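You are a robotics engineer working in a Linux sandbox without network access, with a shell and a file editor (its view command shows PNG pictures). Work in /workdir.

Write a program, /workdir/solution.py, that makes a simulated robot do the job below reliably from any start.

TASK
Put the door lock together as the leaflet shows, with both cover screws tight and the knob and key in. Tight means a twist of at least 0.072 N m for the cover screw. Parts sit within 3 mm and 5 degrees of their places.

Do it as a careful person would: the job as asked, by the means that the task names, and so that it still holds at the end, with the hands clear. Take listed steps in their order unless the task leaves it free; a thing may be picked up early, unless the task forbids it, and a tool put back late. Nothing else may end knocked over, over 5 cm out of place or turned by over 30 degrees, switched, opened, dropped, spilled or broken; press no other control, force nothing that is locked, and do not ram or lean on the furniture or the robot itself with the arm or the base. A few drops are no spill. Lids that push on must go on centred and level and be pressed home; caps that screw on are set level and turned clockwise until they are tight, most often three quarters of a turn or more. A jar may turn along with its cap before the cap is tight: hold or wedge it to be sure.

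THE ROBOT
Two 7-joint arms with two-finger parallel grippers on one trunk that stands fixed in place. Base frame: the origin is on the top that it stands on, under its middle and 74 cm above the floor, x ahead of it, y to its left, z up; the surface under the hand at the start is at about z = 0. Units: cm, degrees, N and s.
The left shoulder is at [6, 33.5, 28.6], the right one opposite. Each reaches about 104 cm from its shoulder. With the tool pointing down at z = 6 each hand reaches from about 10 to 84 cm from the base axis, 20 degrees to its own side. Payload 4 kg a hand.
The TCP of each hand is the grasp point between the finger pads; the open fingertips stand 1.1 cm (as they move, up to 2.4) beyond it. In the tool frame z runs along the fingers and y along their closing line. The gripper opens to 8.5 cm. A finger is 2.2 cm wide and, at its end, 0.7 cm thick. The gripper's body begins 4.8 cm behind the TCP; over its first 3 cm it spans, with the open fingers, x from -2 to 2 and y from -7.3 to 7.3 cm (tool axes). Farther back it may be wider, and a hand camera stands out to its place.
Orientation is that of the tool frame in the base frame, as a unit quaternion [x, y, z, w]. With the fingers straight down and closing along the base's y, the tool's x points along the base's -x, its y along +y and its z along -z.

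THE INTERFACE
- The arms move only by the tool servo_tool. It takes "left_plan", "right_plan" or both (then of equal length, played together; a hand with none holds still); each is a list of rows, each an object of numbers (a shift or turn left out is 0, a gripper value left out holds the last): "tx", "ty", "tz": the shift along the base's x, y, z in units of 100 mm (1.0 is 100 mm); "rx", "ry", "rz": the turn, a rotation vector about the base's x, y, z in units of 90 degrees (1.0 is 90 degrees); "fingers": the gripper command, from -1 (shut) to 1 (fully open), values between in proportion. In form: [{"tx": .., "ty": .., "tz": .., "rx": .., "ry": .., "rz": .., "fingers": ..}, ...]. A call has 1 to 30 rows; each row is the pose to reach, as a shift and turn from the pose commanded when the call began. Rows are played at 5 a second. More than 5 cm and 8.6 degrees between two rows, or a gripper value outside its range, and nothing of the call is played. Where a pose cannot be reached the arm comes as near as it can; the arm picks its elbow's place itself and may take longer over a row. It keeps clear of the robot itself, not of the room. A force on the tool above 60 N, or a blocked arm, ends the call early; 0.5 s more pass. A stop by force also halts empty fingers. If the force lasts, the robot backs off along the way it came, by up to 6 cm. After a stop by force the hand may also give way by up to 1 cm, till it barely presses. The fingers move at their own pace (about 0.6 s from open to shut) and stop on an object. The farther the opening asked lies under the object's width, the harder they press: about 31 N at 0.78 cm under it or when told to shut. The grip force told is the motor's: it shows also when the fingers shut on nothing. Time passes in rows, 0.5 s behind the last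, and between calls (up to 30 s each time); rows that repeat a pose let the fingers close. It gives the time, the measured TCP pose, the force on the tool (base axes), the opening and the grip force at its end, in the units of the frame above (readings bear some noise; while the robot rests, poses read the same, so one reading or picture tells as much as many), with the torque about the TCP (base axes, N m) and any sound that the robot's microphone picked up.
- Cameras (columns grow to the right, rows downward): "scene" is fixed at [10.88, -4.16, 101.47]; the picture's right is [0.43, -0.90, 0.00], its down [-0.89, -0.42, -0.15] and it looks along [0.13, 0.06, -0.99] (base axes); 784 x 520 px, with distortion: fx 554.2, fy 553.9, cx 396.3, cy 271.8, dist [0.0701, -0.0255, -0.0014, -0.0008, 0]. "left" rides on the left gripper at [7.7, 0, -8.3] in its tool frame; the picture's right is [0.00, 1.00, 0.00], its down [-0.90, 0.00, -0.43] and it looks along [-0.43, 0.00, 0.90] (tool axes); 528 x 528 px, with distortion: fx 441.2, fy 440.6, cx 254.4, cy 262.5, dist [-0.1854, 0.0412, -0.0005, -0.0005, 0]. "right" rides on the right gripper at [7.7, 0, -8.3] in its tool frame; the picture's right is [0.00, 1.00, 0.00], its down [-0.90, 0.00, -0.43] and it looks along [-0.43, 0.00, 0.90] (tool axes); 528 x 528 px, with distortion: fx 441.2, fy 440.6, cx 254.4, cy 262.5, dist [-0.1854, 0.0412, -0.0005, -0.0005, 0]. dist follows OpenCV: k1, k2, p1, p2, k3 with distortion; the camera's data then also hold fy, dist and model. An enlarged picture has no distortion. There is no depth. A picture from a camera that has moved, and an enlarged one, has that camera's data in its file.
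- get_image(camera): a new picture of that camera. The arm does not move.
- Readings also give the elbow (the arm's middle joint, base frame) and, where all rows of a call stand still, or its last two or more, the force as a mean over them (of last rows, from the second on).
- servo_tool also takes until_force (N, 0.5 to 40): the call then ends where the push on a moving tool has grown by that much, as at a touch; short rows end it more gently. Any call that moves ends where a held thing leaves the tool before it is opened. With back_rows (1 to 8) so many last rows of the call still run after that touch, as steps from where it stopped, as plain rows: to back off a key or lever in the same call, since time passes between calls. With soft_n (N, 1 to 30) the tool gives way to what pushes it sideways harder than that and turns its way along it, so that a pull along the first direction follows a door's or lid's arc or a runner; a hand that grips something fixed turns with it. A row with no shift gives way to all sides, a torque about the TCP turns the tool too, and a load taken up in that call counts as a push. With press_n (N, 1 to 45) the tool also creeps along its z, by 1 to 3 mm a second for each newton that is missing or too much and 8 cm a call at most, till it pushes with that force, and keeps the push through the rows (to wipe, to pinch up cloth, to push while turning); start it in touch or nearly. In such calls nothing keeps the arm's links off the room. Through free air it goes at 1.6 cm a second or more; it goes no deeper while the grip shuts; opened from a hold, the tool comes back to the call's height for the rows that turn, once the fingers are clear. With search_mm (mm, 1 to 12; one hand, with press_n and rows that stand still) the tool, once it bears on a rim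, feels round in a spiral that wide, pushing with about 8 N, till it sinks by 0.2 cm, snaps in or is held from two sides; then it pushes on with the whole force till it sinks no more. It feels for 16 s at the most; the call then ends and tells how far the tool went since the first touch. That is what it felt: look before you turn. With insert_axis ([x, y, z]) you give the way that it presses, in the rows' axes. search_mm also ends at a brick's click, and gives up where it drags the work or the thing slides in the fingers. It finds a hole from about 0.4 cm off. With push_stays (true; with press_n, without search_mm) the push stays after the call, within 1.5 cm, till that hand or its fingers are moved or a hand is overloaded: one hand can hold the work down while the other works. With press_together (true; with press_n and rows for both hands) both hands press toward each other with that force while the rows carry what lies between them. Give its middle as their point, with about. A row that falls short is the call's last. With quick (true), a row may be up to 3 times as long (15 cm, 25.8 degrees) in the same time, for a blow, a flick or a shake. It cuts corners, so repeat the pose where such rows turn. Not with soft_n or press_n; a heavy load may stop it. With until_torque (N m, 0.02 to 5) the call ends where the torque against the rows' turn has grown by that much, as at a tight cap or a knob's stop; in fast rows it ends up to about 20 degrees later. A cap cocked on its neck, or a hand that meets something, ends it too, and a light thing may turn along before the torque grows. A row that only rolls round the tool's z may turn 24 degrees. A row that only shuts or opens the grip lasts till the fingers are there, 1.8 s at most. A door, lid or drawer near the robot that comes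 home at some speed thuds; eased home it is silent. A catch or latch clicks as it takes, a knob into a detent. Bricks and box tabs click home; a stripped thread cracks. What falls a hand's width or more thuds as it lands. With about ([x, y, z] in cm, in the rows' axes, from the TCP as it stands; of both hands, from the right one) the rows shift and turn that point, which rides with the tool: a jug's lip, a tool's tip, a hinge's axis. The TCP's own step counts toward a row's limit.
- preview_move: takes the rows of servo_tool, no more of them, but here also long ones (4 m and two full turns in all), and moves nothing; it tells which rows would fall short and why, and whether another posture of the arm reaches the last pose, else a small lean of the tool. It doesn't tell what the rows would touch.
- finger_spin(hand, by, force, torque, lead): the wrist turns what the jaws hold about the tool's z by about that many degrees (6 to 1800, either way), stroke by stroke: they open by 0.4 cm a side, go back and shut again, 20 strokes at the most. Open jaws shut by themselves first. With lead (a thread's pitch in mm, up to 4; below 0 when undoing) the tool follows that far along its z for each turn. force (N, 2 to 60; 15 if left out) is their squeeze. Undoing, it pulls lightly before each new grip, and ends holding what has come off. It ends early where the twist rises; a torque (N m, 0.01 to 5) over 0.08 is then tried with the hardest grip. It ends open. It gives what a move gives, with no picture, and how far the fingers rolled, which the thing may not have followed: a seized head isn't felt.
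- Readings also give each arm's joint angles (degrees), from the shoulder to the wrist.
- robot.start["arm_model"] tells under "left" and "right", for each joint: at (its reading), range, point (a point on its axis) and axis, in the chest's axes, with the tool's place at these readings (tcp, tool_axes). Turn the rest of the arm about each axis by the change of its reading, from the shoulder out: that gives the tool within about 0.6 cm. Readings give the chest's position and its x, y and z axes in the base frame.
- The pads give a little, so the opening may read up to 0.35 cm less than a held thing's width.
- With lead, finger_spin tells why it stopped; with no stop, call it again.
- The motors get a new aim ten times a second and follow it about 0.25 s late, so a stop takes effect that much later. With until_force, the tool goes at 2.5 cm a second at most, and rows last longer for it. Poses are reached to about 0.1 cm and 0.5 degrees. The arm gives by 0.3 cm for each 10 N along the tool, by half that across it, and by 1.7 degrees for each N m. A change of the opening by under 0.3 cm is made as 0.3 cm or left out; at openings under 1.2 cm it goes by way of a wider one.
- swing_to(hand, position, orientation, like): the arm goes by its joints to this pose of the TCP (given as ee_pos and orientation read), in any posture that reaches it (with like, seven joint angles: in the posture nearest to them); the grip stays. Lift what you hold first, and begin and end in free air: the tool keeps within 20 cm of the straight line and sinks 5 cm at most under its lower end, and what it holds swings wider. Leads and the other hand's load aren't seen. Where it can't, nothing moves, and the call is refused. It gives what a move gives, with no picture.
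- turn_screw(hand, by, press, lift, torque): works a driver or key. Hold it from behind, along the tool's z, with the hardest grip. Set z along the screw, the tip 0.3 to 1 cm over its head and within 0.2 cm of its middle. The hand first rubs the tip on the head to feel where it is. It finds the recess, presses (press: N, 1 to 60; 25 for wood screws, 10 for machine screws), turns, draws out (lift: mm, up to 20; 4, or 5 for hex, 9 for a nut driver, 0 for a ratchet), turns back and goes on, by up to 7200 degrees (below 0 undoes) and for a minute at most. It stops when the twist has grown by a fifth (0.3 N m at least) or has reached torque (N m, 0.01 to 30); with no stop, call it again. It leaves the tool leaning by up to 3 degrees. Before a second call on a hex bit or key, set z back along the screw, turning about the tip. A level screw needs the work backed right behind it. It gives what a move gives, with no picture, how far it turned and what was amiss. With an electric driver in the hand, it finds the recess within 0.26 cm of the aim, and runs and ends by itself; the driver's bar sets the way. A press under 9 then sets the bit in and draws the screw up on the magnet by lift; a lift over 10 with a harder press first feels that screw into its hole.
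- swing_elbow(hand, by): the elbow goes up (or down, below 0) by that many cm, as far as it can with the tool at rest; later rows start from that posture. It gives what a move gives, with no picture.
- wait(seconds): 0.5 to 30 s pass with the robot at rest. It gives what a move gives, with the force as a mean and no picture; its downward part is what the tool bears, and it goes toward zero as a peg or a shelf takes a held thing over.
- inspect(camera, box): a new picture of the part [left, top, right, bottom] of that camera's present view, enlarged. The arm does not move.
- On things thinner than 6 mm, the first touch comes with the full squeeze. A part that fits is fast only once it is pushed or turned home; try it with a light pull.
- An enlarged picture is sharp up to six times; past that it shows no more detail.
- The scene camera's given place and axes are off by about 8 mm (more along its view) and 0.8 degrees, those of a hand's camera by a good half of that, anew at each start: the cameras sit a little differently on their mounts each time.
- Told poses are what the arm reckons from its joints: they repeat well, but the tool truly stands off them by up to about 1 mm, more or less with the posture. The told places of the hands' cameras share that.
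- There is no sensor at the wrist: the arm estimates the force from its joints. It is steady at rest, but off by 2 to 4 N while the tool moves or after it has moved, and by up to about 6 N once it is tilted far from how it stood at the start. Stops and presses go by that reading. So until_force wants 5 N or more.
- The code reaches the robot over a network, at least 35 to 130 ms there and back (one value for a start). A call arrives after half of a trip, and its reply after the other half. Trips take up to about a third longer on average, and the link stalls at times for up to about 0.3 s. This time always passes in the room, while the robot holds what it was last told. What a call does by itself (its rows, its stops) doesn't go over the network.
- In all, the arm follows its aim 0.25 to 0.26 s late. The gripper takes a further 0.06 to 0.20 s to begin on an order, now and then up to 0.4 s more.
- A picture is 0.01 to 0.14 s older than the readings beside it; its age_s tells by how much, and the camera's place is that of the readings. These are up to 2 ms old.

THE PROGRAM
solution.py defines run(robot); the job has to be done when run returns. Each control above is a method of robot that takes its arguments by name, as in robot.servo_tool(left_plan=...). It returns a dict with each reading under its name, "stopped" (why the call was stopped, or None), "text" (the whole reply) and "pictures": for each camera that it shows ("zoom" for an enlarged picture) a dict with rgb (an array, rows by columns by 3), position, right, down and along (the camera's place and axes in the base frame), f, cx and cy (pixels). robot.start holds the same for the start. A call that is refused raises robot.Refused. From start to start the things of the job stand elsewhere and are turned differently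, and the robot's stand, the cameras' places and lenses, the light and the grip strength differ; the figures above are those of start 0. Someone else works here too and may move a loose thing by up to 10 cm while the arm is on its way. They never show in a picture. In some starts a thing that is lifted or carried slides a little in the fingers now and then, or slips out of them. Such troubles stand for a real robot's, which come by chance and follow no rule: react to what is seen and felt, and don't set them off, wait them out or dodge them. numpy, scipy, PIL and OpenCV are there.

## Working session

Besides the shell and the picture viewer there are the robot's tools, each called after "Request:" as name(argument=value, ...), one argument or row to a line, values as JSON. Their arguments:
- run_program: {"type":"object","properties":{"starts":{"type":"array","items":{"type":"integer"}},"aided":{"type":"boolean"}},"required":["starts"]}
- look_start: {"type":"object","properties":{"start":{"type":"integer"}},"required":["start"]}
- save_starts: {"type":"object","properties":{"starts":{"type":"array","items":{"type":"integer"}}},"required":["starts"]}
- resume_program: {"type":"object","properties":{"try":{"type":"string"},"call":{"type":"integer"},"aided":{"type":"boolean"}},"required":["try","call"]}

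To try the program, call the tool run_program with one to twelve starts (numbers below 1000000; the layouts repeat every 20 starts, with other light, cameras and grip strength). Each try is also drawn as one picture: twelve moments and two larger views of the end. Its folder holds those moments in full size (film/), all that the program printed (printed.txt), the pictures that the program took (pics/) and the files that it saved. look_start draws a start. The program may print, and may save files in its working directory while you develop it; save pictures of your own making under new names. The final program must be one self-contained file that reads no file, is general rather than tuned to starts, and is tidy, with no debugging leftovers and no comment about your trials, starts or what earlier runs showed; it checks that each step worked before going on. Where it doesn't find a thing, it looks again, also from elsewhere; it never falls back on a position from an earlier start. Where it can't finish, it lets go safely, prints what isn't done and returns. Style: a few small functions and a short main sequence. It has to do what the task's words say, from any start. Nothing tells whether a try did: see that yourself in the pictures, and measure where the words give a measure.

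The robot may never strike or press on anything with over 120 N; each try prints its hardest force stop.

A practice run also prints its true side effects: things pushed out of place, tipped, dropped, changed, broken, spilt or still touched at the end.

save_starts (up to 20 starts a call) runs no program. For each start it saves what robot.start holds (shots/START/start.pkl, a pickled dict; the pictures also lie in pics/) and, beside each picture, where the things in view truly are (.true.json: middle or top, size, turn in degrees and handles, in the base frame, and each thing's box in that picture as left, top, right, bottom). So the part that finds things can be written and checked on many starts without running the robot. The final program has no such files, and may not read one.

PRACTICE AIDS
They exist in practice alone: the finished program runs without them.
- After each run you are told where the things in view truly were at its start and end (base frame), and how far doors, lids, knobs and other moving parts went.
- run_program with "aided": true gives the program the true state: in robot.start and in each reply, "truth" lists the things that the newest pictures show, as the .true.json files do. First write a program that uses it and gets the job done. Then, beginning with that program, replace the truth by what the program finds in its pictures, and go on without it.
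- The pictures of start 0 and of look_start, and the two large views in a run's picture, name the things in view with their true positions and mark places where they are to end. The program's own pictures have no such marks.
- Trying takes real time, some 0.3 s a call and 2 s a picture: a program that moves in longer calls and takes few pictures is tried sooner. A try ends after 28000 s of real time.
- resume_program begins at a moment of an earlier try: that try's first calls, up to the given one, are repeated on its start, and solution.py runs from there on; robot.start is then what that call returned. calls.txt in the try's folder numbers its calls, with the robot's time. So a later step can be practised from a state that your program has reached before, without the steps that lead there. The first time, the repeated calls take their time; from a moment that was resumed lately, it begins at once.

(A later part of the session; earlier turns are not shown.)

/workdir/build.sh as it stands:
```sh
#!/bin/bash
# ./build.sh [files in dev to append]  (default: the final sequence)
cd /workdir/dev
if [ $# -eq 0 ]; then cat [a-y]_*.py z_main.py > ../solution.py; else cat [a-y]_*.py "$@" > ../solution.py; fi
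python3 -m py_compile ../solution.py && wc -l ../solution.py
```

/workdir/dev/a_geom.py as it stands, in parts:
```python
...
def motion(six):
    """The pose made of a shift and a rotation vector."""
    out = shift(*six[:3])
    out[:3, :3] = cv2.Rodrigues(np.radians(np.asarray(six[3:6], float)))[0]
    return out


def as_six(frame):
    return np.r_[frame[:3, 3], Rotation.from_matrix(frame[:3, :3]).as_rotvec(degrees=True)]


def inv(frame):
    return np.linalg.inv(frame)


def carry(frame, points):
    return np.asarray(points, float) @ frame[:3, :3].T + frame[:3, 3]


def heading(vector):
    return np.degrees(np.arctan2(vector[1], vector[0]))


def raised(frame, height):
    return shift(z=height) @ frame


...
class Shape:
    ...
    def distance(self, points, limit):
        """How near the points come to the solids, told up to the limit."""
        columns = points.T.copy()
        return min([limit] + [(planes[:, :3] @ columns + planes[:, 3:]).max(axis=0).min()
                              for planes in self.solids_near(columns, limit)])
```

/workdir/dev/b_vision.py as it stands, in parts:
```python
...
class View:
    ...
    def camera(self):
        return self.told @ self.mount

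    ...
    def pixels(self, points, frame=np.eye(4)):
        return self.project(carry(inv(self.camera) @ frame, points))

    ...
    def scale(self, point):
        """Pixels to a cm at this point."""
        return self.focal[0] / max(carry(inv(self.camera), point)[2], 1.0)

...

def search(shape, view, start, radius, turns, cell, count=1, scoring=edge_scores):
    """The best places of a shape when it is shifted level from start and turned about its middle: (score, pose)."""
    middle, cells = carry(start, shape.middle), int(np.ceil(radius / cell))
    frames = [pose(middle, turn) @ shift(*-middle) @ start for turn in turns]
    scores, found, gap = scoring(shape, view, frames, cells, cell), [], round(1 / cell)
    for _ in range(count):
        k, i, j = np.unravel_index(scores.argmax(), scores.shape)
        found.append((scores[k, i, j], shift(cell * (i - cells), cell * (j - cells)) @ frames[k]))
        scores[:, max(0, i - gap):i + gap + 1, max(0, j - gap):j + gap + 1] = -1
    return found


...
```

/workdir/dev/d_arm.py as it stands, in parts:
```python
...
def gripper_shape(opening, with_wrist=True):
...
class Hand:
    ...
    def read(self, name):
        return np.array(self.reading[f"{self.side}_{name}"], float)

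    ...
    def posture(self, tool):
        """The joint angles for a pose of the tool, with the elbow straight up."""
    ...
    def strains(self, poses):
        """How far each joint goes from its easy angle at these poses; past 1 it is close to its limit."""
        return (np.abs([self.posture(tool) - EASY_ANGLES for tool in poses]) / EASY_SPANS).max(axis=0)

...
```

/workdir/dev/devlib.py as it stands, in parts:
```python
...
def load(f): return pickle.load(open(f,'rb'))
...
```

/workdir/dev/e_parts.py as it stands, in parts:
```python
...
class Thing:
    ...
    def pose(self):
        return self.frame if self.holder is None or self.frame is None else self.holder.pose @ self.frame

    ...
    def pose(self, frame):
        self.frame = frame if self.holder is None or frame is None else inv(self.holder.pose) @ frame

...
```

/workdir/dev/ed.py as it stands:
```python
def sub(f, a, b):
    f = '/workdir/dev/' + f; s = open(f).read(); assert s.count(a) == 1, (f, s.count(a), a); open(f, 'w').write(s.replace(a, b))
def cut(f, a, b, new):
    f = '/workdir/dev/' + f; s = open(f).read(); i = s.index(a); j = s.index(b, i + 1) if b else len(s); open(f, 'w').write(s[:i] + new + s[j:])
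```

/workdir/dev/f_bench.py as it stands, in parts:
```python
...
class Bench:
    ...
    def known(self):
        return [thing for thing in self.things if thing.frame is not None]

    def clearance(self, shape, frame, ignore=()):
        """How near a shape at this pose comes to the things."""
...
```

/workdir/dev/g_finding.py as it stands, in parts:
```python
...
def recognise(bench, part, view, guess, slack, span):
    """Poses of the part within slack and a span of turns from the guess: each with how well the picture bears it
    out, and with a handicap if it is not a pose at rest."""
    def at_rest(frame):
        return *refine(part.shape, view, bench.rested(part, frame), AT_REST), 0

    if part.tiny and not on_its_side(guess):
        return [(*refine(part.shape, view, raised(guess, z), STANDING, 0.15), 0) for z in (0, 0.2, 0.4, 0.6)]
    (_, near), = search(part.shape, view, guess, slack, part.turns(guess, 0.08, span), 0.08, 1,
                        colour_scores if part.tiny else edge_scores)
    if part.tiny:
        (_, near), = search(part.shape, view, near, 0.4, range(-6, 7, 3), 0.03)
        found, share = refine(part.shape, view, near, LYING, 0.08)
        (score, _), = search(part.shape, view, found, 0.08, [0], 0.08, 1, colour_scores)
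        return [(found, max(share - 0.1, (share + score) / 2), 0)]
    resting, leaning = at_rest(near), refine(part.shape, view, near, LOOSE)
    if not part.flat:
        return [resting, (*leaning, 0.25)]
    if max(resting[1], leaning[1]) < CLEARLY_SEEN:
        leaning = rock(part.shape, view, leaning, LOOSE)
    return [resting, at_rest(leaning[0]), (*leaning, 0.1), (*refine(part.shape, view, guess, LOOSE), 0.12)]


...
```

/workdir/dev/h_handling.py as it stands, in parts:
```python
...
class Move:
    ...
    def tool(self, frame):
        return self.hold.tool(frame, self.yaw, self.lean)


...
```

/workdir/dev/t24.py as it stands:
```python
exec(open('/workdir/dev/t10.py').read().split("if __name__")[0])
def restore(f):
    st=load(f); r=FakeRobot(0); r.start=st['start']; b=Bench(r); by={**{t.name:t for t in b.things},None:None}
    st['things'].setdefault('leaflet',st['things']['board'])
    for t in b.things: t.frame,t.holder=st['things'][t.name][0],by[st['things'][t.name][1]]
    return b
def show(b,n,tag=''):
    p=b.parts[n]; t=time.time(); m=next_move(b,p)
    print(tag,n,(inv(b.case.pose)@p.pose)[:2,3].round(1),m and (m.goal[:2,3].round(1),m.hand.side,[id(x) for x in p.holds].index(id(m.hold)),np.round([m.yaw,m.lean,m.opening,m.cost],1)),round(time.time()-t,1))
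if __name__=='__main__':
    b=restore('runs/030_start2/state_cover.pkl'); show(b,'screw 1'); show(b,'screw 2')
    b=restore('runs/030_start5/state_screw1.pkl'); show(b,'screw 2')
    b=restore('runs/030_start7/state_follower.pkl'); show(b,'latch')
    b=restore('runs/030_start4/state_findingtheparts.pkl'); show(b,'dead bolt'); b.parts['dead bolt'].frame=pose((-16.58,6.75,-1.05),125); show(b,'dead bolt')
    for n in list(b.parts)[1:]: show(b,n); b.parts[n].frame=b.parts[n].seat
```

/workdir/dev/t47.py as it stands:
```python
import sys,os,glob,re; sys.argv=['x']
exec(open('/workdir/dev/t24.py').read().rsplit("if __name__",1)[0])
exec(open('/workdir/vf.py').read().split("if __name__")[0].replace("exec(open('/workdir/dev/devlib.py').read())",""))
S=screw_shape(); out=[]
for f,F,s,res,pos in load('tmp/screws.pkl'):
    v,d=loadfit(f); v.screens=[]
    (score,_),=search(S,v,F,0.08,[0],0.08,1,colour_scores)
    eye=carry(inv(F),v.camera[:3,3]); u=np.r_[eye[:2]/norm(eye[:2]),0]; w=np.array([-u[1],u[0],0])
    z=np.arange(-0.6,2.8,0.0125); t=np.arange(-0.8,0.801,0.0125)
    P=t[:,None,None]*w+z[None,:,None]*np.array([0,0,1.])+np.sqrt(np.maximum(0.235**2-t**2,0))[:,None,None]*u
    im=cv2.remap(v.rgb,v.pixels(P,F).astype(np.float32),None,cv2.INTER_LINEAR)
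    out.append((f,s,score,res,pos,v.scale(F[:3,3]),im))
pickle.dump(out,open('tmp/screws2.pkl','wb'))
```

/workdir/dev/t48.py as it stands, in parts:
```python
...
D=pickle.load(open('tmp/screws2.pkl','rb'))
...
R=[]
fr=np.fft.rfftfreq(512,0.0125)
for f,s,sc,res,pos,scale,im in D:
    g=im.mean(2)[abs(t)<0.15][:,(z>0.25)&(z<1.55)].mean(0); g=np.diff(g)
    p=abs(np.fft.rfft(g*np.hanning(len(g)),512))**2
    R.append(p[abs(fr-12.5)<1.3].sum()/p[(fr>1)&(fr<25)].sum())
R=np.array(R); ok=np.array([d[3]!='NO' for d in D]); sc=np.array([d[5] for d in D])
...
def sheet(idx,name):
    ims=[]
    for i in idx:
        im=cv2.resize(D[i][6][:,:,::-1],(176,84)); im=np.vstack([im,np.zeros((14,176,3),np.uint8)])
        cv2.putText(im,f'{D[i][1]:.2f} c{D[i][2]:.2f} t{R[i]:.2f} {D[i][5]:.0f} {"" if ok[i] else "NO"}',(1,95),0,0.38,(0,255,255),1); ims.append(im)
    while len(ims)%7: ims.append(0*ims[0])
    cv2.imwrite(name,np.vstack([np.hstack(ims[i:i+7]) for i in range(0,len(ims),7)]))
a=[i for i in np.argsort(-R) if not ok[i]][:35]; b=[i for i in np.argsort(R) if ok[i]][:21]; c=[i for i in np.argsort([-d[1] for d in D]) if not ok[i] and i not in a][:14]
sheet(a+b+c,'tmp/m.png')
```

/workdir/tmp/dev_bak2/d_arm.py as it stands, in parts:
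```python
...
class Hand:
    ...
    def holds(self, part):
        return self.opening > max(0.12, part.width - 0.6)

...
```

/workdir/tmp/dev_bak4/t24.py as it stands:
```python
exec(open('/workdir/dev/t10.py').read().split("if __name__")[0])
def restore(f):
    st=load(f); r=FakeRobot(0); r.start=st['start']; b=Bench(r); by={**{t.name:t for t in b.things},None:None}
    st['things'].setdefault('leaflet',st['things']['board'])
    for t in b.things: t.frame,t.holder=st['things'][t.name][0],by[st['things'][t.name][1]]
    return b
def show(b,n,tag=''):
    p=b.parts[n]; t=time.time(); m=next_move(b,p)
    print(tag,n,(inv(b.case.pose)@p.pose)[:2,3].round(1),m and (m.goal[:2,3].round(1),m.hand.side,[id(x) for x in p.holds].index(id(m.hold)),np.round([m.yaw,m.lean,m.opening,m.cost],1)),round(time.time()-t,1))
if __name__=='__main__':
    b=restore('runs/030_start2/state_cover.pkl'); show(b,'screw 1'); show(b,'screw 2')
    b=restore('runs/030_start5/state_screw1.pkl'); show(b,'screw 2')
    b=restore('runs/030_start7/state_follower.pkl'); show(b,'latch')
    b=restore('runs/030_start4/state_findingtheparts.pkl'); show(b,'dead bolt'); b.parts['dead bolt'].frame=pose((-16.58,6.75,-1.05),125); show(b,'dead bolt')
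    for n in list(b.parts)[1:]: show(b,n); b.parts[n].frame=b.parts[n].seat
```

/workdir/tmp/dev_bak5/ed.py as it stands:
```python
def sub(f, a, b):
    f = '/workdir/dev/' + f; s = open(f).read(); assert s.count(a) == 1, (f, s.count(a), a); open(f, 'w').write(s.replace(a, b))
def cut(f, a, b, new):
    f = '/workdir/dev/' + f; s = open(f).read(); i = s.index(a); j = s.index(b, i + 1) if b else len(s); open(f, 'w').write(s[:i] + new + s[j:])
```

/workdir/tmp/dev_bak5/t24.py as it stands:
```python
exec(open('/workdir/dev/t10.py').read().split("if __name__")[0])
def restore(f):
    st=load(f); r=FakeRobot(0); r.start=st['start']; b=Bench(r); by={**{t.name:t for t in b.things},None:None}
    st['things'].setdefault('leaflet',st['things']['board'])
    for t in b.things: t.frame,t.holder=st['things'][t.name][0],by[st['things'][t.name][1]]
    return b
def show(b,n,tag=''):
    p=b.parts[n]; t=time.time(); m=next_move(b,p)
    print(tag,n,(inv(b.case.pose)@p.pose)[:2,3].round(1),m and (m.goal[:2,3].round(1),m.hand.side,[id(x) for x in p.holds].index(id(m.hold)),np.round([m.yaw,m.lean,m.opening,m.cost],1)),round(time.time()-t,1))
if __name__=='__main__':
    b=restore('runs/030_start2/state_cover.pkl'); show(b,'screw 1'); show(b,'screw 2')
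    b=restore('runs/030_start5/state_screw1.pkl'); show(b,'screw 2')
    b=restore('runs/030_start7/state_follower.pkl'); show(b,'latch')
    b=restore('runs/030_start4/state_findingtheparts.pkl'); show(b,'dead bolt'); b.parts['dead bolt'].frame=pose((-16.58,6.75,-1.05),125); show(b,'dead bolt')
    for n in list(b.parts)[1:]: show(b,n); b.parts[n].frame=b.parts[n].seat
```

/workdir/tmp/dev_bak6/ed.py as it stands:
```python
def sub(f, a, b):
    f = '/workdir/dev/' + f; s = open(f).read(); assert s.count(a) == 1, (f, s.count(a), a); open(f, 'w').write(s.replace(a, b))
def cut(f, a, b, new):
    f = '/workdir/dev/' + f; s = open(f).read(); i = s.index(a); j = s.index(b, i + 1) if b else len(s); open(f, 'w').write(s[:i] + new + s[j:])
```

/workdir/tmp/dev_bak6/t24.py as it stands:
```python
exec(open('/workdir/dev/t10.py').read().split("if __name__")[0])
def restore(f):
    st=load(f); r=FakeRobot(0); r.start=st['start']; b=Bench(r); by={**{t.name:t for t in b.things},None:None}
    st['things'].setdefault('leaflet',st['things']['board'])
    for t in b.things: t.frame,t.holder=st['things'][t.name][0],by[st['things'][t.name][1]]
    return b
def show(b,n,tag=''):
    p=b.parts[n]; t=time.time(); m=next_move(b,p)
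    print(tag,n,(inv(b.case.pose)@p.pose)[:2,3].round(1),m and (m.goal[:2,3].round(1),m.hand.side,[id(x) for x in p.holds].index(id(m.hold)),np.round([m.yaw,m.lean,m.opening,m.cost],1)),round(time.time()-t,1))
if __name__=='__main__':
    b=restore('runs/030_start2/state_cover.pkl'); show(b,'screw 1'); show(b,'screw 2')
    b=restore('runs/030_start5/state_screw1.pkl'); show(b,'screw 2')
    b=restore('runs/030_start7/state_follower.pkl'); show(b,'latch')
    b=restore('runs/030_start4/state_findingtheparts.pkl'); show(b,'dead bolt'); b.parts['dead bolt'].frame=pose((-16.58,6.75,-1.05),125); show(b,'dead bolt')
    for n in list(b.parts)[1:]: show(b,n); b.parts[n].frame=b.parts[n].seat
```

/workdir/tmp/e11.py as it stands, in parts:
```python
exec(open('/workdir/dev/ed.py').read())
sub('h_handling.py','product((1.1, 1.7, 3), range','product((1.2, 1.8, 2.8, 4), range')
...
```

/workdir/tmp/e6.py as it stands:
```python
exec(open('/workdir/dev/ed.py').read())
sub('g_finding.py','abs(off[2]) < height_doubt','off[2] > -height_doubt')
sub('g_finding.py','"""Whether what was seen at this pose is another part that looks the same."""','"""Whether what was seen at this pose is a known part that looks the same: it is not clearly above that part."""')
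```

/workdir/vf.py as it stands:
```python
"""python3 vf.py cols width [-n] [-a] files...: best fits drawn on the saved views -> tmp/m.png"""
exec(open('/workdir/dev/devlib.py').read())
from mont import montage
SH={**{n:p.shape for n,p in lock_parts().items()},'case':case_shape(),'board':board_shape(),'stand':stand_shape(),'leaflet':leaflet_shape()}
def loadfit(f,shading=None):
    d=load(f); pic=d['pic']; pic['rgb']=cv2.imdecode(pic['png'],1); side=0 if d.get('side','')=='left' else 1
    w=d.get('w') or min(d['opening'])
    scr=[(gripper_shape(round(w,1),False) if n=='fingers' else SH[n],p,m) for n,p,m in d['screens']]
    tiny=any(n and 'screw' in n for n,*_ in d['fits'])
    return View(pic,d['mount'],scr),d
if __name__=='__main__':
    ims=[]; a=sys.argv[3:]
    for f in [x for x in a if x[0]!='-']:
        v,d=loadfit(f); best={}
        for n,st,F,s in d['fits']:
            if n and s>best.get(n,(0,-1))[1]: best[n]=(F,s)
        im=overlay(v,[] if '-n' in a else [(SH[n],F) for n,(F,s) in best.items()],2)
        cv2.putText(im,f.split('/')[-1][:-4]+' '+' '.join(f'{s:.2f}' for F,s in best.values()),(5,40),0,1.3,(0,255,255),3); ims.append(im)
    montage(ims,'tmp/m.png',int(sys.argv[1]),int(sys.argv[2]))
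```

View /workdir/tmp/m.png

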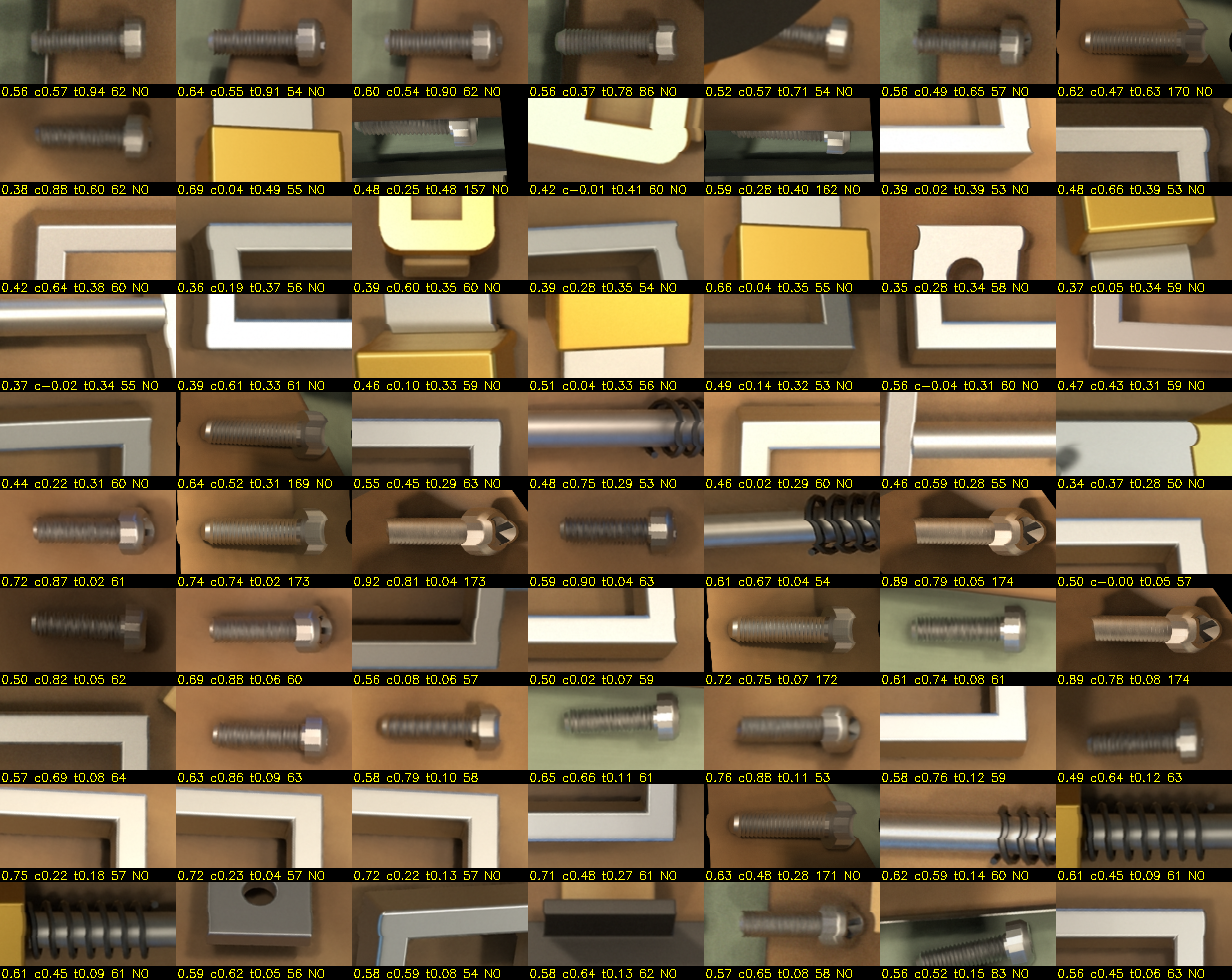

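```bash
cd /workdir; python3 - <<'EOF'
s=open('dev/t48.py').read()
s=s.replace("""g=np.diff(g)
    p=abs(np.fft.rfft(g*np.hanning(len(g)),512))**2
    R.append(p[abs(fr-12.5)<1.3].sum()/p[(fr>1)&(fr<25)].sum())""","""g=np.log(g+15)
    R.append(10*np.median(abs(g[6:]-2*g[3:-3]+g[:-6])))""")
open('dev/t48.py','w').write(s)
EOF
python3 dev/t48.py
```

```text
acc far [0.01 0.02 0.03 0.27 0.53 0.86 2.36]
acc near [0.06 0.18 0.22 0.36 0.56 1.05 2.9 ]
rej [0.02 0.03 0.05 0.14 0.37 1.04 3.78]
```

View /workdir/tmp/m.png

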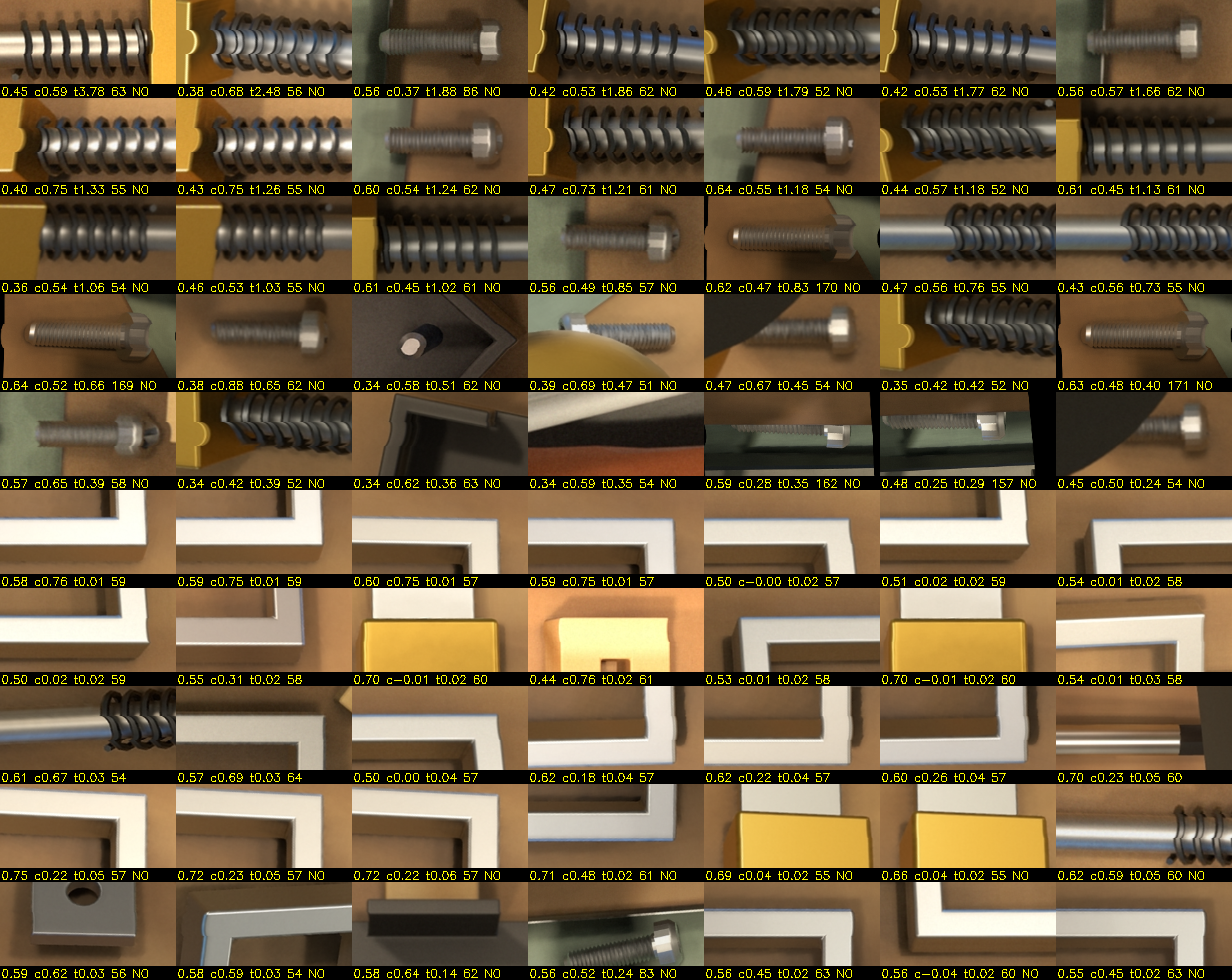

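```bash
cd /workdir; python3 - <<'EOF'
exec(open('/workdir/dev/ed.py').read())
sub('b_vision.py','''def search(shape, view, start''','''def thread_score(view, frame):
    """How clearly, from 0 to 1, the shank of a screw at this pose shows ridges that the ground beside it does not."""
    facing = frame @ pose(yaw=heading(carry(inv(frame), view.camera[:3, 3])))
    strips = [[(0.2, middle + y, z) for y in (-0.07, -0.035, 0, 0.035, 0.07) for middle in (0, -0.4, 0.4)]
              for z in np.arange(0.25, 1.55, 0.0125)]
    rgb = cv2.remap(view.rgb, np.float32(view.pixels(np.array(strips), facing)), None, cv2.INTER_LINEAR)
    light = np.log(rgb.reshape(-1, 5, 3, 3).mean(axis=(1, 3)) + 15)
    shank, *beside = np.median(abs(light[6:] - 2 * light[3:-3] + light[:-6]), axis=0)
    return np.clip(50 * (shank - sum(beside)), 0, 1)


def search(shape, view, start''')
sub('g_finding.py','''        (score, _), = search(part.shape, view, found, 0.08, [0], 0.08, 1, colour_scores)
        return [(found, max(share - 0.1, (share + score) / 2), 0)]''','''        (colour, _), = search(part.shape, view, found, 0.08, [0], 0.08, 1, colour_scores)
        return [(found, 0.5 * share + 0.25 * colour + 0.27 * thread_score(view, found), 0)]''')
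s=open('dev/t47.py').read().replace("out.append((f,s,score,res,pos,v.scale(F[:3,3]),im))","out.append((f,s,score,res,pos,v.scale(F[:3,3]),im,thread_score(v,F)))"); open('dev/t47.py','w').write(s)
s=open('dev/t48.py').read()
s=s.replace("for f,s,sc,res,pos,scale,im in D:","for f,s,sc,res,pos,scale,im,th in D:").replace("R.append(10*np.median(abs(g[6:]-2*g[3:-3]+g[:-6])))","R.append(.5*s+.25*sc+.27*th)").replace("t{R[i]:.2f} {D[i][5]:.0f}","t{D[i][7]:.1f} ={R[i]:.2f}")
s=s[:s.index("a=[i for")]+"""idx=[i for i in np.argsort(-R) if .5<R[i]<.7]; print(len(idx)); sheet(idx[:84],'tmp/m.png')
"""
open('dev/t48.py','w').write(s)
EOF
./build.sh; python3 dev/t47.py; python3 dev/t48.py
```

```text
1900 ../solution.py
acc far [0.25 0.27 0.36 0.49 0.77 0.81 0.87]
acc near [0.5  0.62 0.64 0.71 0.78 0.83 0.91]
rej [0.22 0.31 0.38 0.41 0.44 0.6  0.73]
40
```

View /workdir/tmp/m.png

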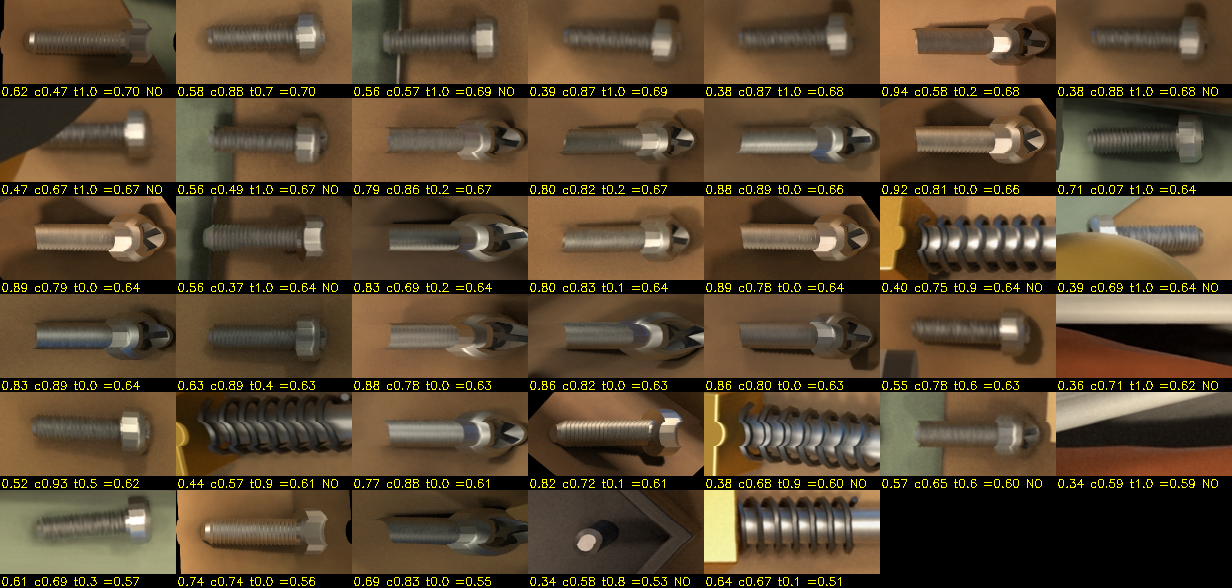

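```bash
cd /workdir; python3 - <<'EOF'
exec(open('/workdir/dev/ed.py').read())
sub('g_finding.py','''0.5 * share + 0.25 * colour + 0.27 * thread_score(view, found), 0)]''','''max(share - 0.1, (share + colour) / 2) + 0.4 * share * thread_score(view, found) - 0.06, 0)]''')
EOF
./build.sh; awk '/===== latch/{f=1} f' runs/043_start11/log.txt | cut -c1-150 | grep -v " reg " | head -118
```

```text
1900 ../solution.py
[246] ===== latch t 361.4
[246] PLAN cover -6.00 -19.50 1.20 | 0.0 0.0 0.0 -> [0. 0.] left hold 0 [41.3  0.   4.2  1.1]
[257] examine cover l 0.95 (4: 0.95) 0.93 -6.00 -19.59 1.18 | -0.0 -0.0 0.1 0.95
[259] examine cover l 0.89 (4: 0.89) 0.89 -6.03 -19.59 1.20 | 0.0 -0.0 0.2 0.89
[261] creep 1.58 True left [ 0.01 -0.05  0.02] F [-0.2  0.  -1.1]
[262] shut 2.52 37.9
[262] pick True w [2.52, 1.08]
[264]   STOP servo_tool stopped in row 8 (left hand): the held thing left the tool; the commanded pose is now the 
[264] DROPPED cover -1.94 -9.79 4.32 | -0.4 -0.2 -0.2 w 0.0 None
[275] examine cover r 0.05 (38: 0.49) 0.02 -6.00 -19.50 1.20 | 0.0 0.0 0.0 NO
[276] examine cover r 0.44 (8: 0.80) 0.71 -3.59 -12.76 1.65 | 4.6 1.4 -3.5 0.80
[277] examine cover r 0.26 (23: 0.75) 0.19 -3.58 -12.75 1.64 | 4.2 2.9 -3.6 0.75
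[278] examine cover r 0.29 (68: 0.56) 0.42 -3.90 -18.48 1.20 | 0.0 -0.0 92.7 NO
[279] examine cover r 0.26 (68: 0.53) 0.39 -3.79 -18.39 1.20 | 0.0 -0.0 95.2 NO
[280] examine cover r 0.07 (8: 0.16) 0.10 -3.82 -17.32 3.53 | 21.0 -18.8 94.8 NO
[281] examine cover r 0.33 (68: 0.58) 0.31 1.26 -18.35 1.26 | -0.0 0.0 -177.3 NO
[282] examine cover r 0.26 (38: 0.46) 0.21 -3.97 -18.09 3.53 | -19.9 19.4 90.0 NO
[285] examine cover r 0.35 (4: 0.93) 0.93 -3.56 -12.64 1.57 | 7.6 0.0 -3.3 0.93
[285] PLAN cover -3.56 -12.64 1.57 | 7.6 0.0 -3.3 -> [0. 0.] left hold 0 [38.1 10.   4.2  1.2]
[296] examine cover l 0.30 (4: 0.93) 0.93 -3.59 -12.62 1.62 | 7.7 0.3 -3.3 0.93
[298] examine cover l 0.27 (4: 0.93) 0.93 -3.62 -12.64 1.60 | 7.7 0.2 -3.3 0.93
[300] creep 2.13 True left [ 0.01  0.02 -0.11] F [ 0.1 -0.5 -1.1]
[301] shut 2.52 38.3
[301] pick True w [2.52, 8.52]
[304] measure 0.90 0.90 hand 0.05 0.11 -0.04 | -0.2 -0.2 -1.7  off -0.02 0.09 2.12 | -0.1 -0.4 -1.7 w 2.52
[306] measure 0.91 0.93 hand 0.00 -0.00 0.02 | -0.1 -0.1 0.1  off 0.06 0.01 0.74 | 0.1 0.0 0.1 w 2.52
[308] creep 0.78 True left [ 0.04 -0.03  0.31] F [-1.5 -1.8  1. ]
[309] feel went [-0.05  0.12 -0.01] F [ 0.7 -1.6  2. ]
[310] feel went [-0.05 -0.01 -0.02] F [ 1.2 -3.5  2.5]
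[311] feel went [ 0.07 -0.07 -0.3 ] F [0.9 3.6 2.9]
[312] measure 0.74 0.90 hand -0.10 -0.07 0.10 | -0.2 0.2 -0.3  off -0.03 0.03 -0.01 | 0.1 0.3 -1.9 w 2.52
[316] examine cover l 0.83 (4: 0.83) 0.82 0.04 0.02 2.28 | 0.0 0.0 -1.3 0.83
[316] ===== cover t 530.8
[316] PLAN screw 1 0.85 10.80 0.16 | -48.0 72.3 54.6 -> [ 1.3 14.7] left hold 0 [246.4   0.    2.5   3.2]
[321] examine screw 1 l 0.80 0.79 10.62 0.16 | -47.8 72.5 54.3 0.87
[323] examine screw 1 l 0.92 0.76 10.65 0.16 | -47.7 72.5 54.1 0.90
[325] creep 2.00 True left [ 0.06 -0.02  0.13] F [-1.4 -1.4  1.4]
[326] shut 0.88 38.0
[326] pick True w [0.88, 8.52]
[328] travel l [36.8 11.8  4.9] err 0.27 0.3 [ 13  37 -30 119  34  32 -22] drift 34
[329] creep 1.31 True left [0.07 0.01 0.03] F [-0.8  0.6 -1. ]
[331] PLAN screw 1 1.33 14.73 0.21 | 32.2 78.1 -36.6 -> [0.  4.5] right hold 0 [-45.6  49.7   2.5   1.7]
[339] examine screw 1 r 0.74 1.31 14.65 0.21 | 33.1 77.9 -37.7 0.83
[341] examine screw 1 r 0.68 1.36 14.68 0.21 | 33.4 77.8 -37.9 0.77
[343]   STOP servo_tool stopped in row 6 (right hand): the force on the tool changed by as much as was asked; the 
[343] creep 1.95 False left [0.11 0.13 1.4 ] F [0.8 0.9 0.8]
[344]   STOP servo_tool stopped in row 3 (right hand): the force on the tool changed by as much as was asked; the 
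[344] creep 1.40 False left [0.04 0.05 1.32] F [-0.9  0.9  1.6]
[346] pick False w [2.48, 2.52]
[346] PLAN screw 1 1.36 14.68 0.21 | 33.4 77.8 -37.9 -> [ 3. 14.] left hold 2 [223.3   0.    3.8   3.5]
[354] examine screw 1 l 0.60 0.60 1.40 14.74 0.21 | 34.3 77.5 -39.0 0.71
[356] examine screw 1 l 0.73 1.36 14.67 0.21 | 33.0 77.9 -37.5 0.77
[358] creep 1.89 True left [ 0.07 -0.07  0.01] F [ 0.9  0.2 -0.9]
[359] shut 2.2 38.0
[359] pick True w [2.2, 2.52]
[362]   STOP servo_tool stopped in row 7 (left hand): the force on the tool changed by as much as was asked; the c
[362] creep 1.58 False left [-0.    0.02  0.31] F [-1.   0.7 -1.5]
[364] PLAN screw 1 3.04 14.01 0.21 | -118.8 0.3 135.0 -> [0.  4.5] right hold 0 [179.   42.7   2.5   1.8]
[372] examine screw 1 r 0.70 3.05 13.90 0.21 | -118.3 1.3 134.4 0.80
[374] examine screw 1 r 0.60 0.60 3.05 13.97 0.21 | 118.8 0.2 -135.0 0.70
[376]   STOP servo_tool stopped in row 8 (right hand): the force on the tool changed by as much as was asked; the 
[376] creep 1.98 False left [0.   0.1  0.29] F [ 0.8 -0.4  1.2]
[377] shut 0.92 38.1
[377] pick True w [3.8, 0.92]
[381] measure 0.45 (7: 0.80) 0.57 hand 0.00 -0.15 0.00 | -3.1 -0.1 1.4  off 0.08 0.10 3.00 | -1.9 -3.7 122.1 w 0.92
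[385] measure 0.54 (7: 0.82) 0.47 hand 0.02 -0.05 0.03 | -0.1 -0.1 0.0  off -0.02 0.02 3.11 | 0.1 0.1 120.4 w 0.92
[388] measure 0.47 (7: 0.74) 0.40 hand 0.01 0.03 0.03 | 0.6 -0.0 -0.3  off -0.01 -0.09 1.50 | 0.4 0.7 119.9 w 0.92
[390]   STOP servo_tool stopped in row 3 (right hand): the force on the tool changed by as much as was asked; the 
[390] creep 0.72 False left [-0.    0.03  0.29] F [ 0.9  0.9 -0.4]
[391] creep -0.30 True left [ 0.01 -0.04 -0.02] F [ 0.5  0.7 -0.8]
[392]   STOP servo_tool stopped in row 3 (right hand): the force on the tool changed by as much as was asked; the 
[392] creep 0.62 False left [ 0.05 -0.03  0.32] F [1.2 0.7 0.4]
[393] creep -0.30 True left [-0.08 -0.01  0.03] F [ 1.2  1.6 -1. ]
[394]   STOP servo_tool stopped in row 3 (right hand): the force on the tool changed by as much as was asked; the 
[394] creep 0.65 False left [-0.02  0.08  0.32] F [-0.1  1.  -0.5]
[395] creep -0.30 True left [ 0.02 -0.09  0.  ] F [ 0.8  0.3 -1.3]
[396] creep 0.62 True left [ 0.03 -0.    0.03] F [0.4 0.9 0.5]
[398] measure 0.43 (7: 0.53) 0.36 hand -0.01 -0.17 -0.03 | -3.0 -0.0 1.4  off 0.03 0.19 0.81 | -1.4 -3.1 121.2 w 0.88
[402] examine screw 1 r 0.33 (8: 0.33) 0.20 -0.01 4.66 1.20 | -0.0 -0.1 121.2 NO
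[408] examine screw 1 r 0.52 (8: 0.52) 0.42 0.07 4.62 1.19 | -0.0 -0.1 121.3 NO
[414] examine screw 1 r 0.46 (8: 0.55) 0.35 0.02 4.64 1.22 | -0.0 -0.1 121.3 NO
[420] examine screw 1 r 0.76 (4: 0.92) 0.92 0.02 4.63 1.66 | -0.5 -3.0 121.3 0.92
[420] ===== screw1 t 728.8
[420] PLAN screw 2 16.94 -10.75 0.16 | -40.1 75.6 45.6 -> [ 1.3 14.7] left hold 2 [143.9   0.    3.8   3.4]
[428] examine screw 2 l 0.76 17.10 -10.63 0.16 | -40.0 75.6 45.5 0.82
[430] examine screw 2 l 0.66 0.66 17.05 -10.59 0.16 | -40.4 75.5 45.9 0.70
[432] creep 1.80 True left [ 0.01 -0.01  0.05] F [-1.   0.9 -0.5]
[433] shut 2.2 37.7
[433] pick True w [2.2, 8.48]
[437]   STOP servo_tool stopped in row 7 (left hand): the force on the tool changed by as much as was asked; the c
[437] creep 1.64 False left [-0.1   0.03  0.24] F [ 0.1  0.2 -1.4]
[439] PLAN screw 2 1.18 14.78 0.16 | 32.7 78.0 -37.1 -> [-3.  -5.8] right hold 0 [-46.2  49.7   2.5   1.6]
[447] examine screw 2 r 0.66 0.57 14.74 0.16 | 32.4 78.1 -36.8 0.78
[449] examine screw 2 r 0.72 0.59 14.76 0.16 | 32.2 78.1 -36.5 0.80
[451]   STOP servo_tool stopped in row 8 (right hand): the force on the tool changed by as much as was asked; the 
[451] creep 1.99 False left [0.02 0.01 0.31] F [0.3 0.6 1.2]
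[452] shut 0.88 38.1
[452] pick True w [3.8, 0.88]
[456] measure 0.57 (7: 0.88) 0.43 hand -0.00 0.17 -0.01 | 2.6 -0.1 -1.6  off 0.09 0.05 3.12 | 2.7 -1.4 -41.9 w 0.88
[460] measure 0.52 (7: 0.89) 0.47 hand -0.01 0.01 -0.02 | 0.1 -0.1 -0.0  off -0.01 0.07 3.19 | -0.2 0.1 -40.0 w 0.88
[463] measure 0.51 (7: 0.89) 0.50 hand -0.00 0.01 0.00 | 0.7 0.0 -0.5  off -0.01 0.01 1.63 | 0.5 -0.2 -40.4 w 0.88
[465] creep 0.91 True left [ 0.07 -0.04 -0.02] F [ 0.4 -0.7 -0.2]
[467] measure 0.44 (7: 0.63) 0.50 hand -0.00 -0.02 -0.00 | 0.1 -0.0 -0.0  off 0.06 -0.02 0.70 | 0.1 -0.0 -39.8 w 0.88
[471] examine screw 2 r 0.86 (4: 0.89) 0.41 -2.96 -5.80 1.31 | 0.7 -0.5 -39.8 0.89
[471] ===== screw2 t 807.6
[471] PLAN driver 13.00 -25.00 0.60 | 0.0 0.0 0.0 -> [ 13. -25.] right hold 0 [178.    0.    5.8   1.5]
[476] examine driver r 0.66 (4: 0.83) 0.80 13.00 -25.00 0.60 | 0.0 0.0 0.0 NO
[476] pick False w [3.8, 5.84]
[481] examine driver r 0.91 0.93 13.00 -25.00 0.60 | 0.0 0.0 0.0 NO
[482] examine driver r 0.11 (4: 0.21) 0.21 20.10 -14.87 -1.00 | 0.0 0.0 -76.2 NO
[483] examine driver r 0.13 (4: 0.25) 0.25 19.87 -12.27 -1.00 | -0.0 0.1 -162.3 NO
[484] examine driver r 0.13 (4: 0.24) 0.24 26.17 -28.69 -1.00 | 0.0 0.1 -99.7 NO
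[485] examine driver r 0.16 (4: 0.18) 0.18 19.27 -33.28 -1.00 | 0.0 0.0 -5.8 NO
[486] examine driver r 0.30 (4: 0.30) 0.28 26.35 -23.41 -1.01 | 0.0 0.0 9.9 NO
[487] examine driver r 0.04 (4: 0.15) 0.11 17.53 -34.41 -0.00 | 0.0 0.0 2.0 NO
[488] examine driver r 0.09 (4: 0.18) 0.18 3.48 -21.72 -0.00 | 0.0 0.0 2.0 NO
[492] examine driver r 0.70 (4: 0.85) 0.84 13.00 -25.00 0.60 | 0.0 0.0 0.0 NO
[493] examine driver r 0.22 (4: 0.37) 0.37 21.85 -14.69 -1.00 | 0.0 -0.0 103.8 NO
```

```bash
cd /workdir; cat > dev/t49.py <<'EOF'
import sys,os; A=sys.argv[1:]; sys.argv=['x']
exec(open('/workdir/dev/t24.py').read().rsplit("if __name__",1)[0])
for f in A:
    d=load(f)
    for n,st,F,s in d['fits']: print(f[-11:],n,as_six(inv(d['case'])@F).round(2),round(s,2))
EOF
python3 dev/t49.py runs/043_start11/fits/{476,481,492}_ex0.pkl; python3 vf.py 3 420 runs/043_start11/fits/{476,481,492}_ex0.pkl; for s in 6 14 16 17 18; do grep "examine driver" runs/043_start$s/log.txt | head -2| cut -c1-120; done; grep "reg " runs/043_start11/log.txt | tail -22 | head -14
```

```text
476_ex0.pkl driver [ 13.74 -24.56   0.58  -0.18   0.04   1.54] 0.66
476_ex0.pkl driver [ 13.85 -24.66   0.74  -0.51  -0.27   1.98] 0.83
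476_ex0.pkl driver [ 13.69 -24.5    0.65   0.01   0.03  91.73] 0.63
476_ex0.pkl driver [ 13.85 -24.66   0.74  -0.62   0.18  92.  ] 0.8
481_ex0.pkl driver [ 13.67 -24.5    0.62   0.02   0.01   1.98] 0.91
481_ex0.pkl driver [ 13.8  -24.71   0.63  -0.56  -0.31   1.99] 0.93
492_ex0.pkl driver [ 13.68 -24.45   0.71   0.05   0.04   1.86] 0.7
492_ex0.pkl driver [ 13.83 -24.63   0.76  -0.44  -0.3    1.85] 0.85
492_ex0.pkl driver [ 13.71 -24.49   0.63  -0.01   0.05  91.99] 0.7
492_ex0.pkl driver [ 13.83 -24.63   0.76  -0.6    0.1   91.83] 0.84
[441] examine driver r 0.86 0.85 13.38 -24.70 0.74 | -0.1 -0.3 1.2 0.86
[443] examine driver r 0.92 0.94 13.38 -24.74 0.75 | -0.2 -0.3 1.3 0.92
[481] examine driver r 0.87 0.87 13.11 -24.78 0.70 | -0.1 -0.2 0.3 0.87
[483] examine driver r 0.95 0.95 13.13 -24.82 0.70 | -0.1 -0.2 0.4 0.95
[400] examine driver r 0.70 (4: 0.83) 0.83 13.11 -24.74 0.75 | -0.1 0.0 0.2 0.70
[402] examine driver r 0.76 0.93 13.12 -24.75 0.64 | -0.2 0.0 0.3 0.76
[363] examine driver r 0.72 (4: 0.87) 0.87 13.13 -25.01 0.65 | -0.1 -0.0 0.0 0.72
[365] examine driver r 0.76 0.91 13.12 -25.02 0.68 | -0.1 0.0 0.1 0.76
[355] examine driver r 0.78 0.86 13.16 -24.88 0.74 | -0.2 -0.1 0.5 0.78
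[357] examine driver r 0.78 0.96 13.17 -24.94 0.67 | -0.2 -0.0 0.6 0.78
[220]  reg 0.76 0.75 0.03 0.00 -0.01 | -0.0 -0.0 -0.1
[224]  reg 0.80 0.80 -0.02 -0.02 0.01 | 0.0 -0.0 -0.1
[227]  reg 0.74 0.74 0.04 0.03 0.02 | 0.0 -0.0 0.0
[241]  reg 0.75 0.75 0.04 0.03 -0.02 | 0.0 -0.0 -0.4
[245]  reg 0.79 0.78 0.01 -0.02 -0.03 | 0.0 -0.0 0.3
[254]  reg 0.80 0.80 0.07 0.08 0.00 | -0.0 0.0 -0.1
[284]  reg  0.00 0.00 -0.00 | 0.0 0.0 0.0
[293]  reg 0.79 0.79 0.01 -0.02 -0.01 | -0.0 0.0 0.0
[315]  reg 0.80 0.77 -0.06 0.02 0.04 | -0.0 -0.0 -0.7
[380]  reg 0.67 0.70 -0.01 -0.06 0.02 | -0.0 0.0 -0.8
[384]  reg 0.83 0.83 0.01 0.04 0.00 | -0.0 0.0 -0.6
[387]  reg 0.78 0.78 -0.01 0.02 -0.01 | -0.0 0.0 -0.2
[397]  reg 0.83 0.83 -0.00 0.00 0.00 | -0.0 0.0 0.1
[401]  reg 0.88 0.88 0.00 -0.02 0.01 | -0.0 0.0 -0.3
```

```bash
cd /workdir; cat > dev/t50.py <<'EOF'
import sys,os; A=sys.argv[1:]; sys.argv=['x']
exec(open('/workdir/dev/t24.py').read().rsplit("if __name__",1)[0])
b=restore('runs/043_start11/state_cover.pkl'); p=b.parts['screw 1']; p.frame=motion([1.36,14.68,.21,33.4,77.8,-37.9])
T=p.holds[0].tool(p.pose,-45.6,49.7); print(T.round(2)); g=gripper_shape(2.5)
print(b.case.pose.round(2))
for t in b.known():
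    print(t.name,(inv(b.case.pose)@t.pose)[:3,3].round(1),round(b.clearance(g,raised(T,1.4),[o for o in b.things if o is not t]),2))
h=b.hands[1]; print(h.posture(T).round(),h.strains([T]).round(2))
EOF
python3 dev/t50.py; sed -n '339,346p' runs/043_start11/calls.txt | cut -c1-200; ls runs/043_start11/pics | grep -E "^3(39|4[0-9])"; ls runs/043_start11/film
```

```text
[[-0.44  0.73 -0.52 37.56]
 [ 0.47  0.68  0.56 10.94]
 [ 0.76  0.   -0.65  3.57]
 [ 0.    0.    0.    1.  ]]
[[ 1.    0.01  0.   33.88]
 [-0.01  1.   -0.   -1.42]
 [-0.    0.    1.    1.13]
 [ 0.    0.    0.    1.  ]]
case [ 0.  0. -0.] 1.41
board [ 0.  0. -0.] 1.45
leaflet [ 0.  0. -0.] 2.0
stand [-33.9   1.   -1.1] 2.0
dead bolt [-2.4  0.   0.4] 2.0
lever 1 [-2.4  0.   0.9] 2.0
lever 2 [-2.4  0.   1.2] 2.0
lever 3 [-2.4  0.   1.5] 2.0
follower [ 2.4 -2.7  0. ] 2.0
latch [ 2.4 -2.   0.4] 1.05
cover [-0.   0.   2.3] 1.16
screw 1 [ 1.4 14.7  0.2] 0.85
screw 2 [ 16.9 -10.7   0.2] 2.0
knob [13.6 -4.5  0.4] 2.0
key [13.7  4.   0.2] 0.54
driver [ 13.  -25.    0.6] 2.0
[ 30.  60.   0.  85. -56.  64. 142.] [0.2  0.5  0.   0.08 0.48 0.08 0.92]
339 585.6 s inspect
340 587.2 s servo_tool
341 587.3 s inspect
342 588.2 s servo_tool
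343 590.0 s servo_tool
344 591.2 s servo_tool
345 592.0 s servo_tool
346 593.0 s servo_tool
345_zoom.json
345_zoom.png
347_zoom.json
347_zoom.png
00_0s.png
01_46s.png
02_89s.png
03_111s.png
04_159s.png
05_222s.png
06_312s.png
07_444s.png
08_634s.png
09_743s.png
10_870s.png
11_998s.png
```

```bash
cd /workdir; cat >> dev/t50.py <<'EOF'
for n in ('key','latch','cover'):
  for up in (1.4,0.35):
    P=carry(inv(raised(T,up)),b.parts[n].skin); ds=np.array([g.distance(q[None],3) for q in P]); print(n,up,P[ds.argmin()].round(1),ds.min().round(2))
EOF
python3 dev/t50.py | tail -6
```

```text
key 1.4 [ -5.7   1.  -11.3] 0.54
key 0.35 [ -5.5   1.  -11.4] 0.43
latch 1.4 [-2.1 -3.5  0.1] 1.05
latch 0.35 [-1.9 -3.5 -1.1] 0.57
cover 1.4 [-2.7 -4.4 -1.2] 1.23
cover 0.35 [-2.1 -4.  -2.1] 0.39
```

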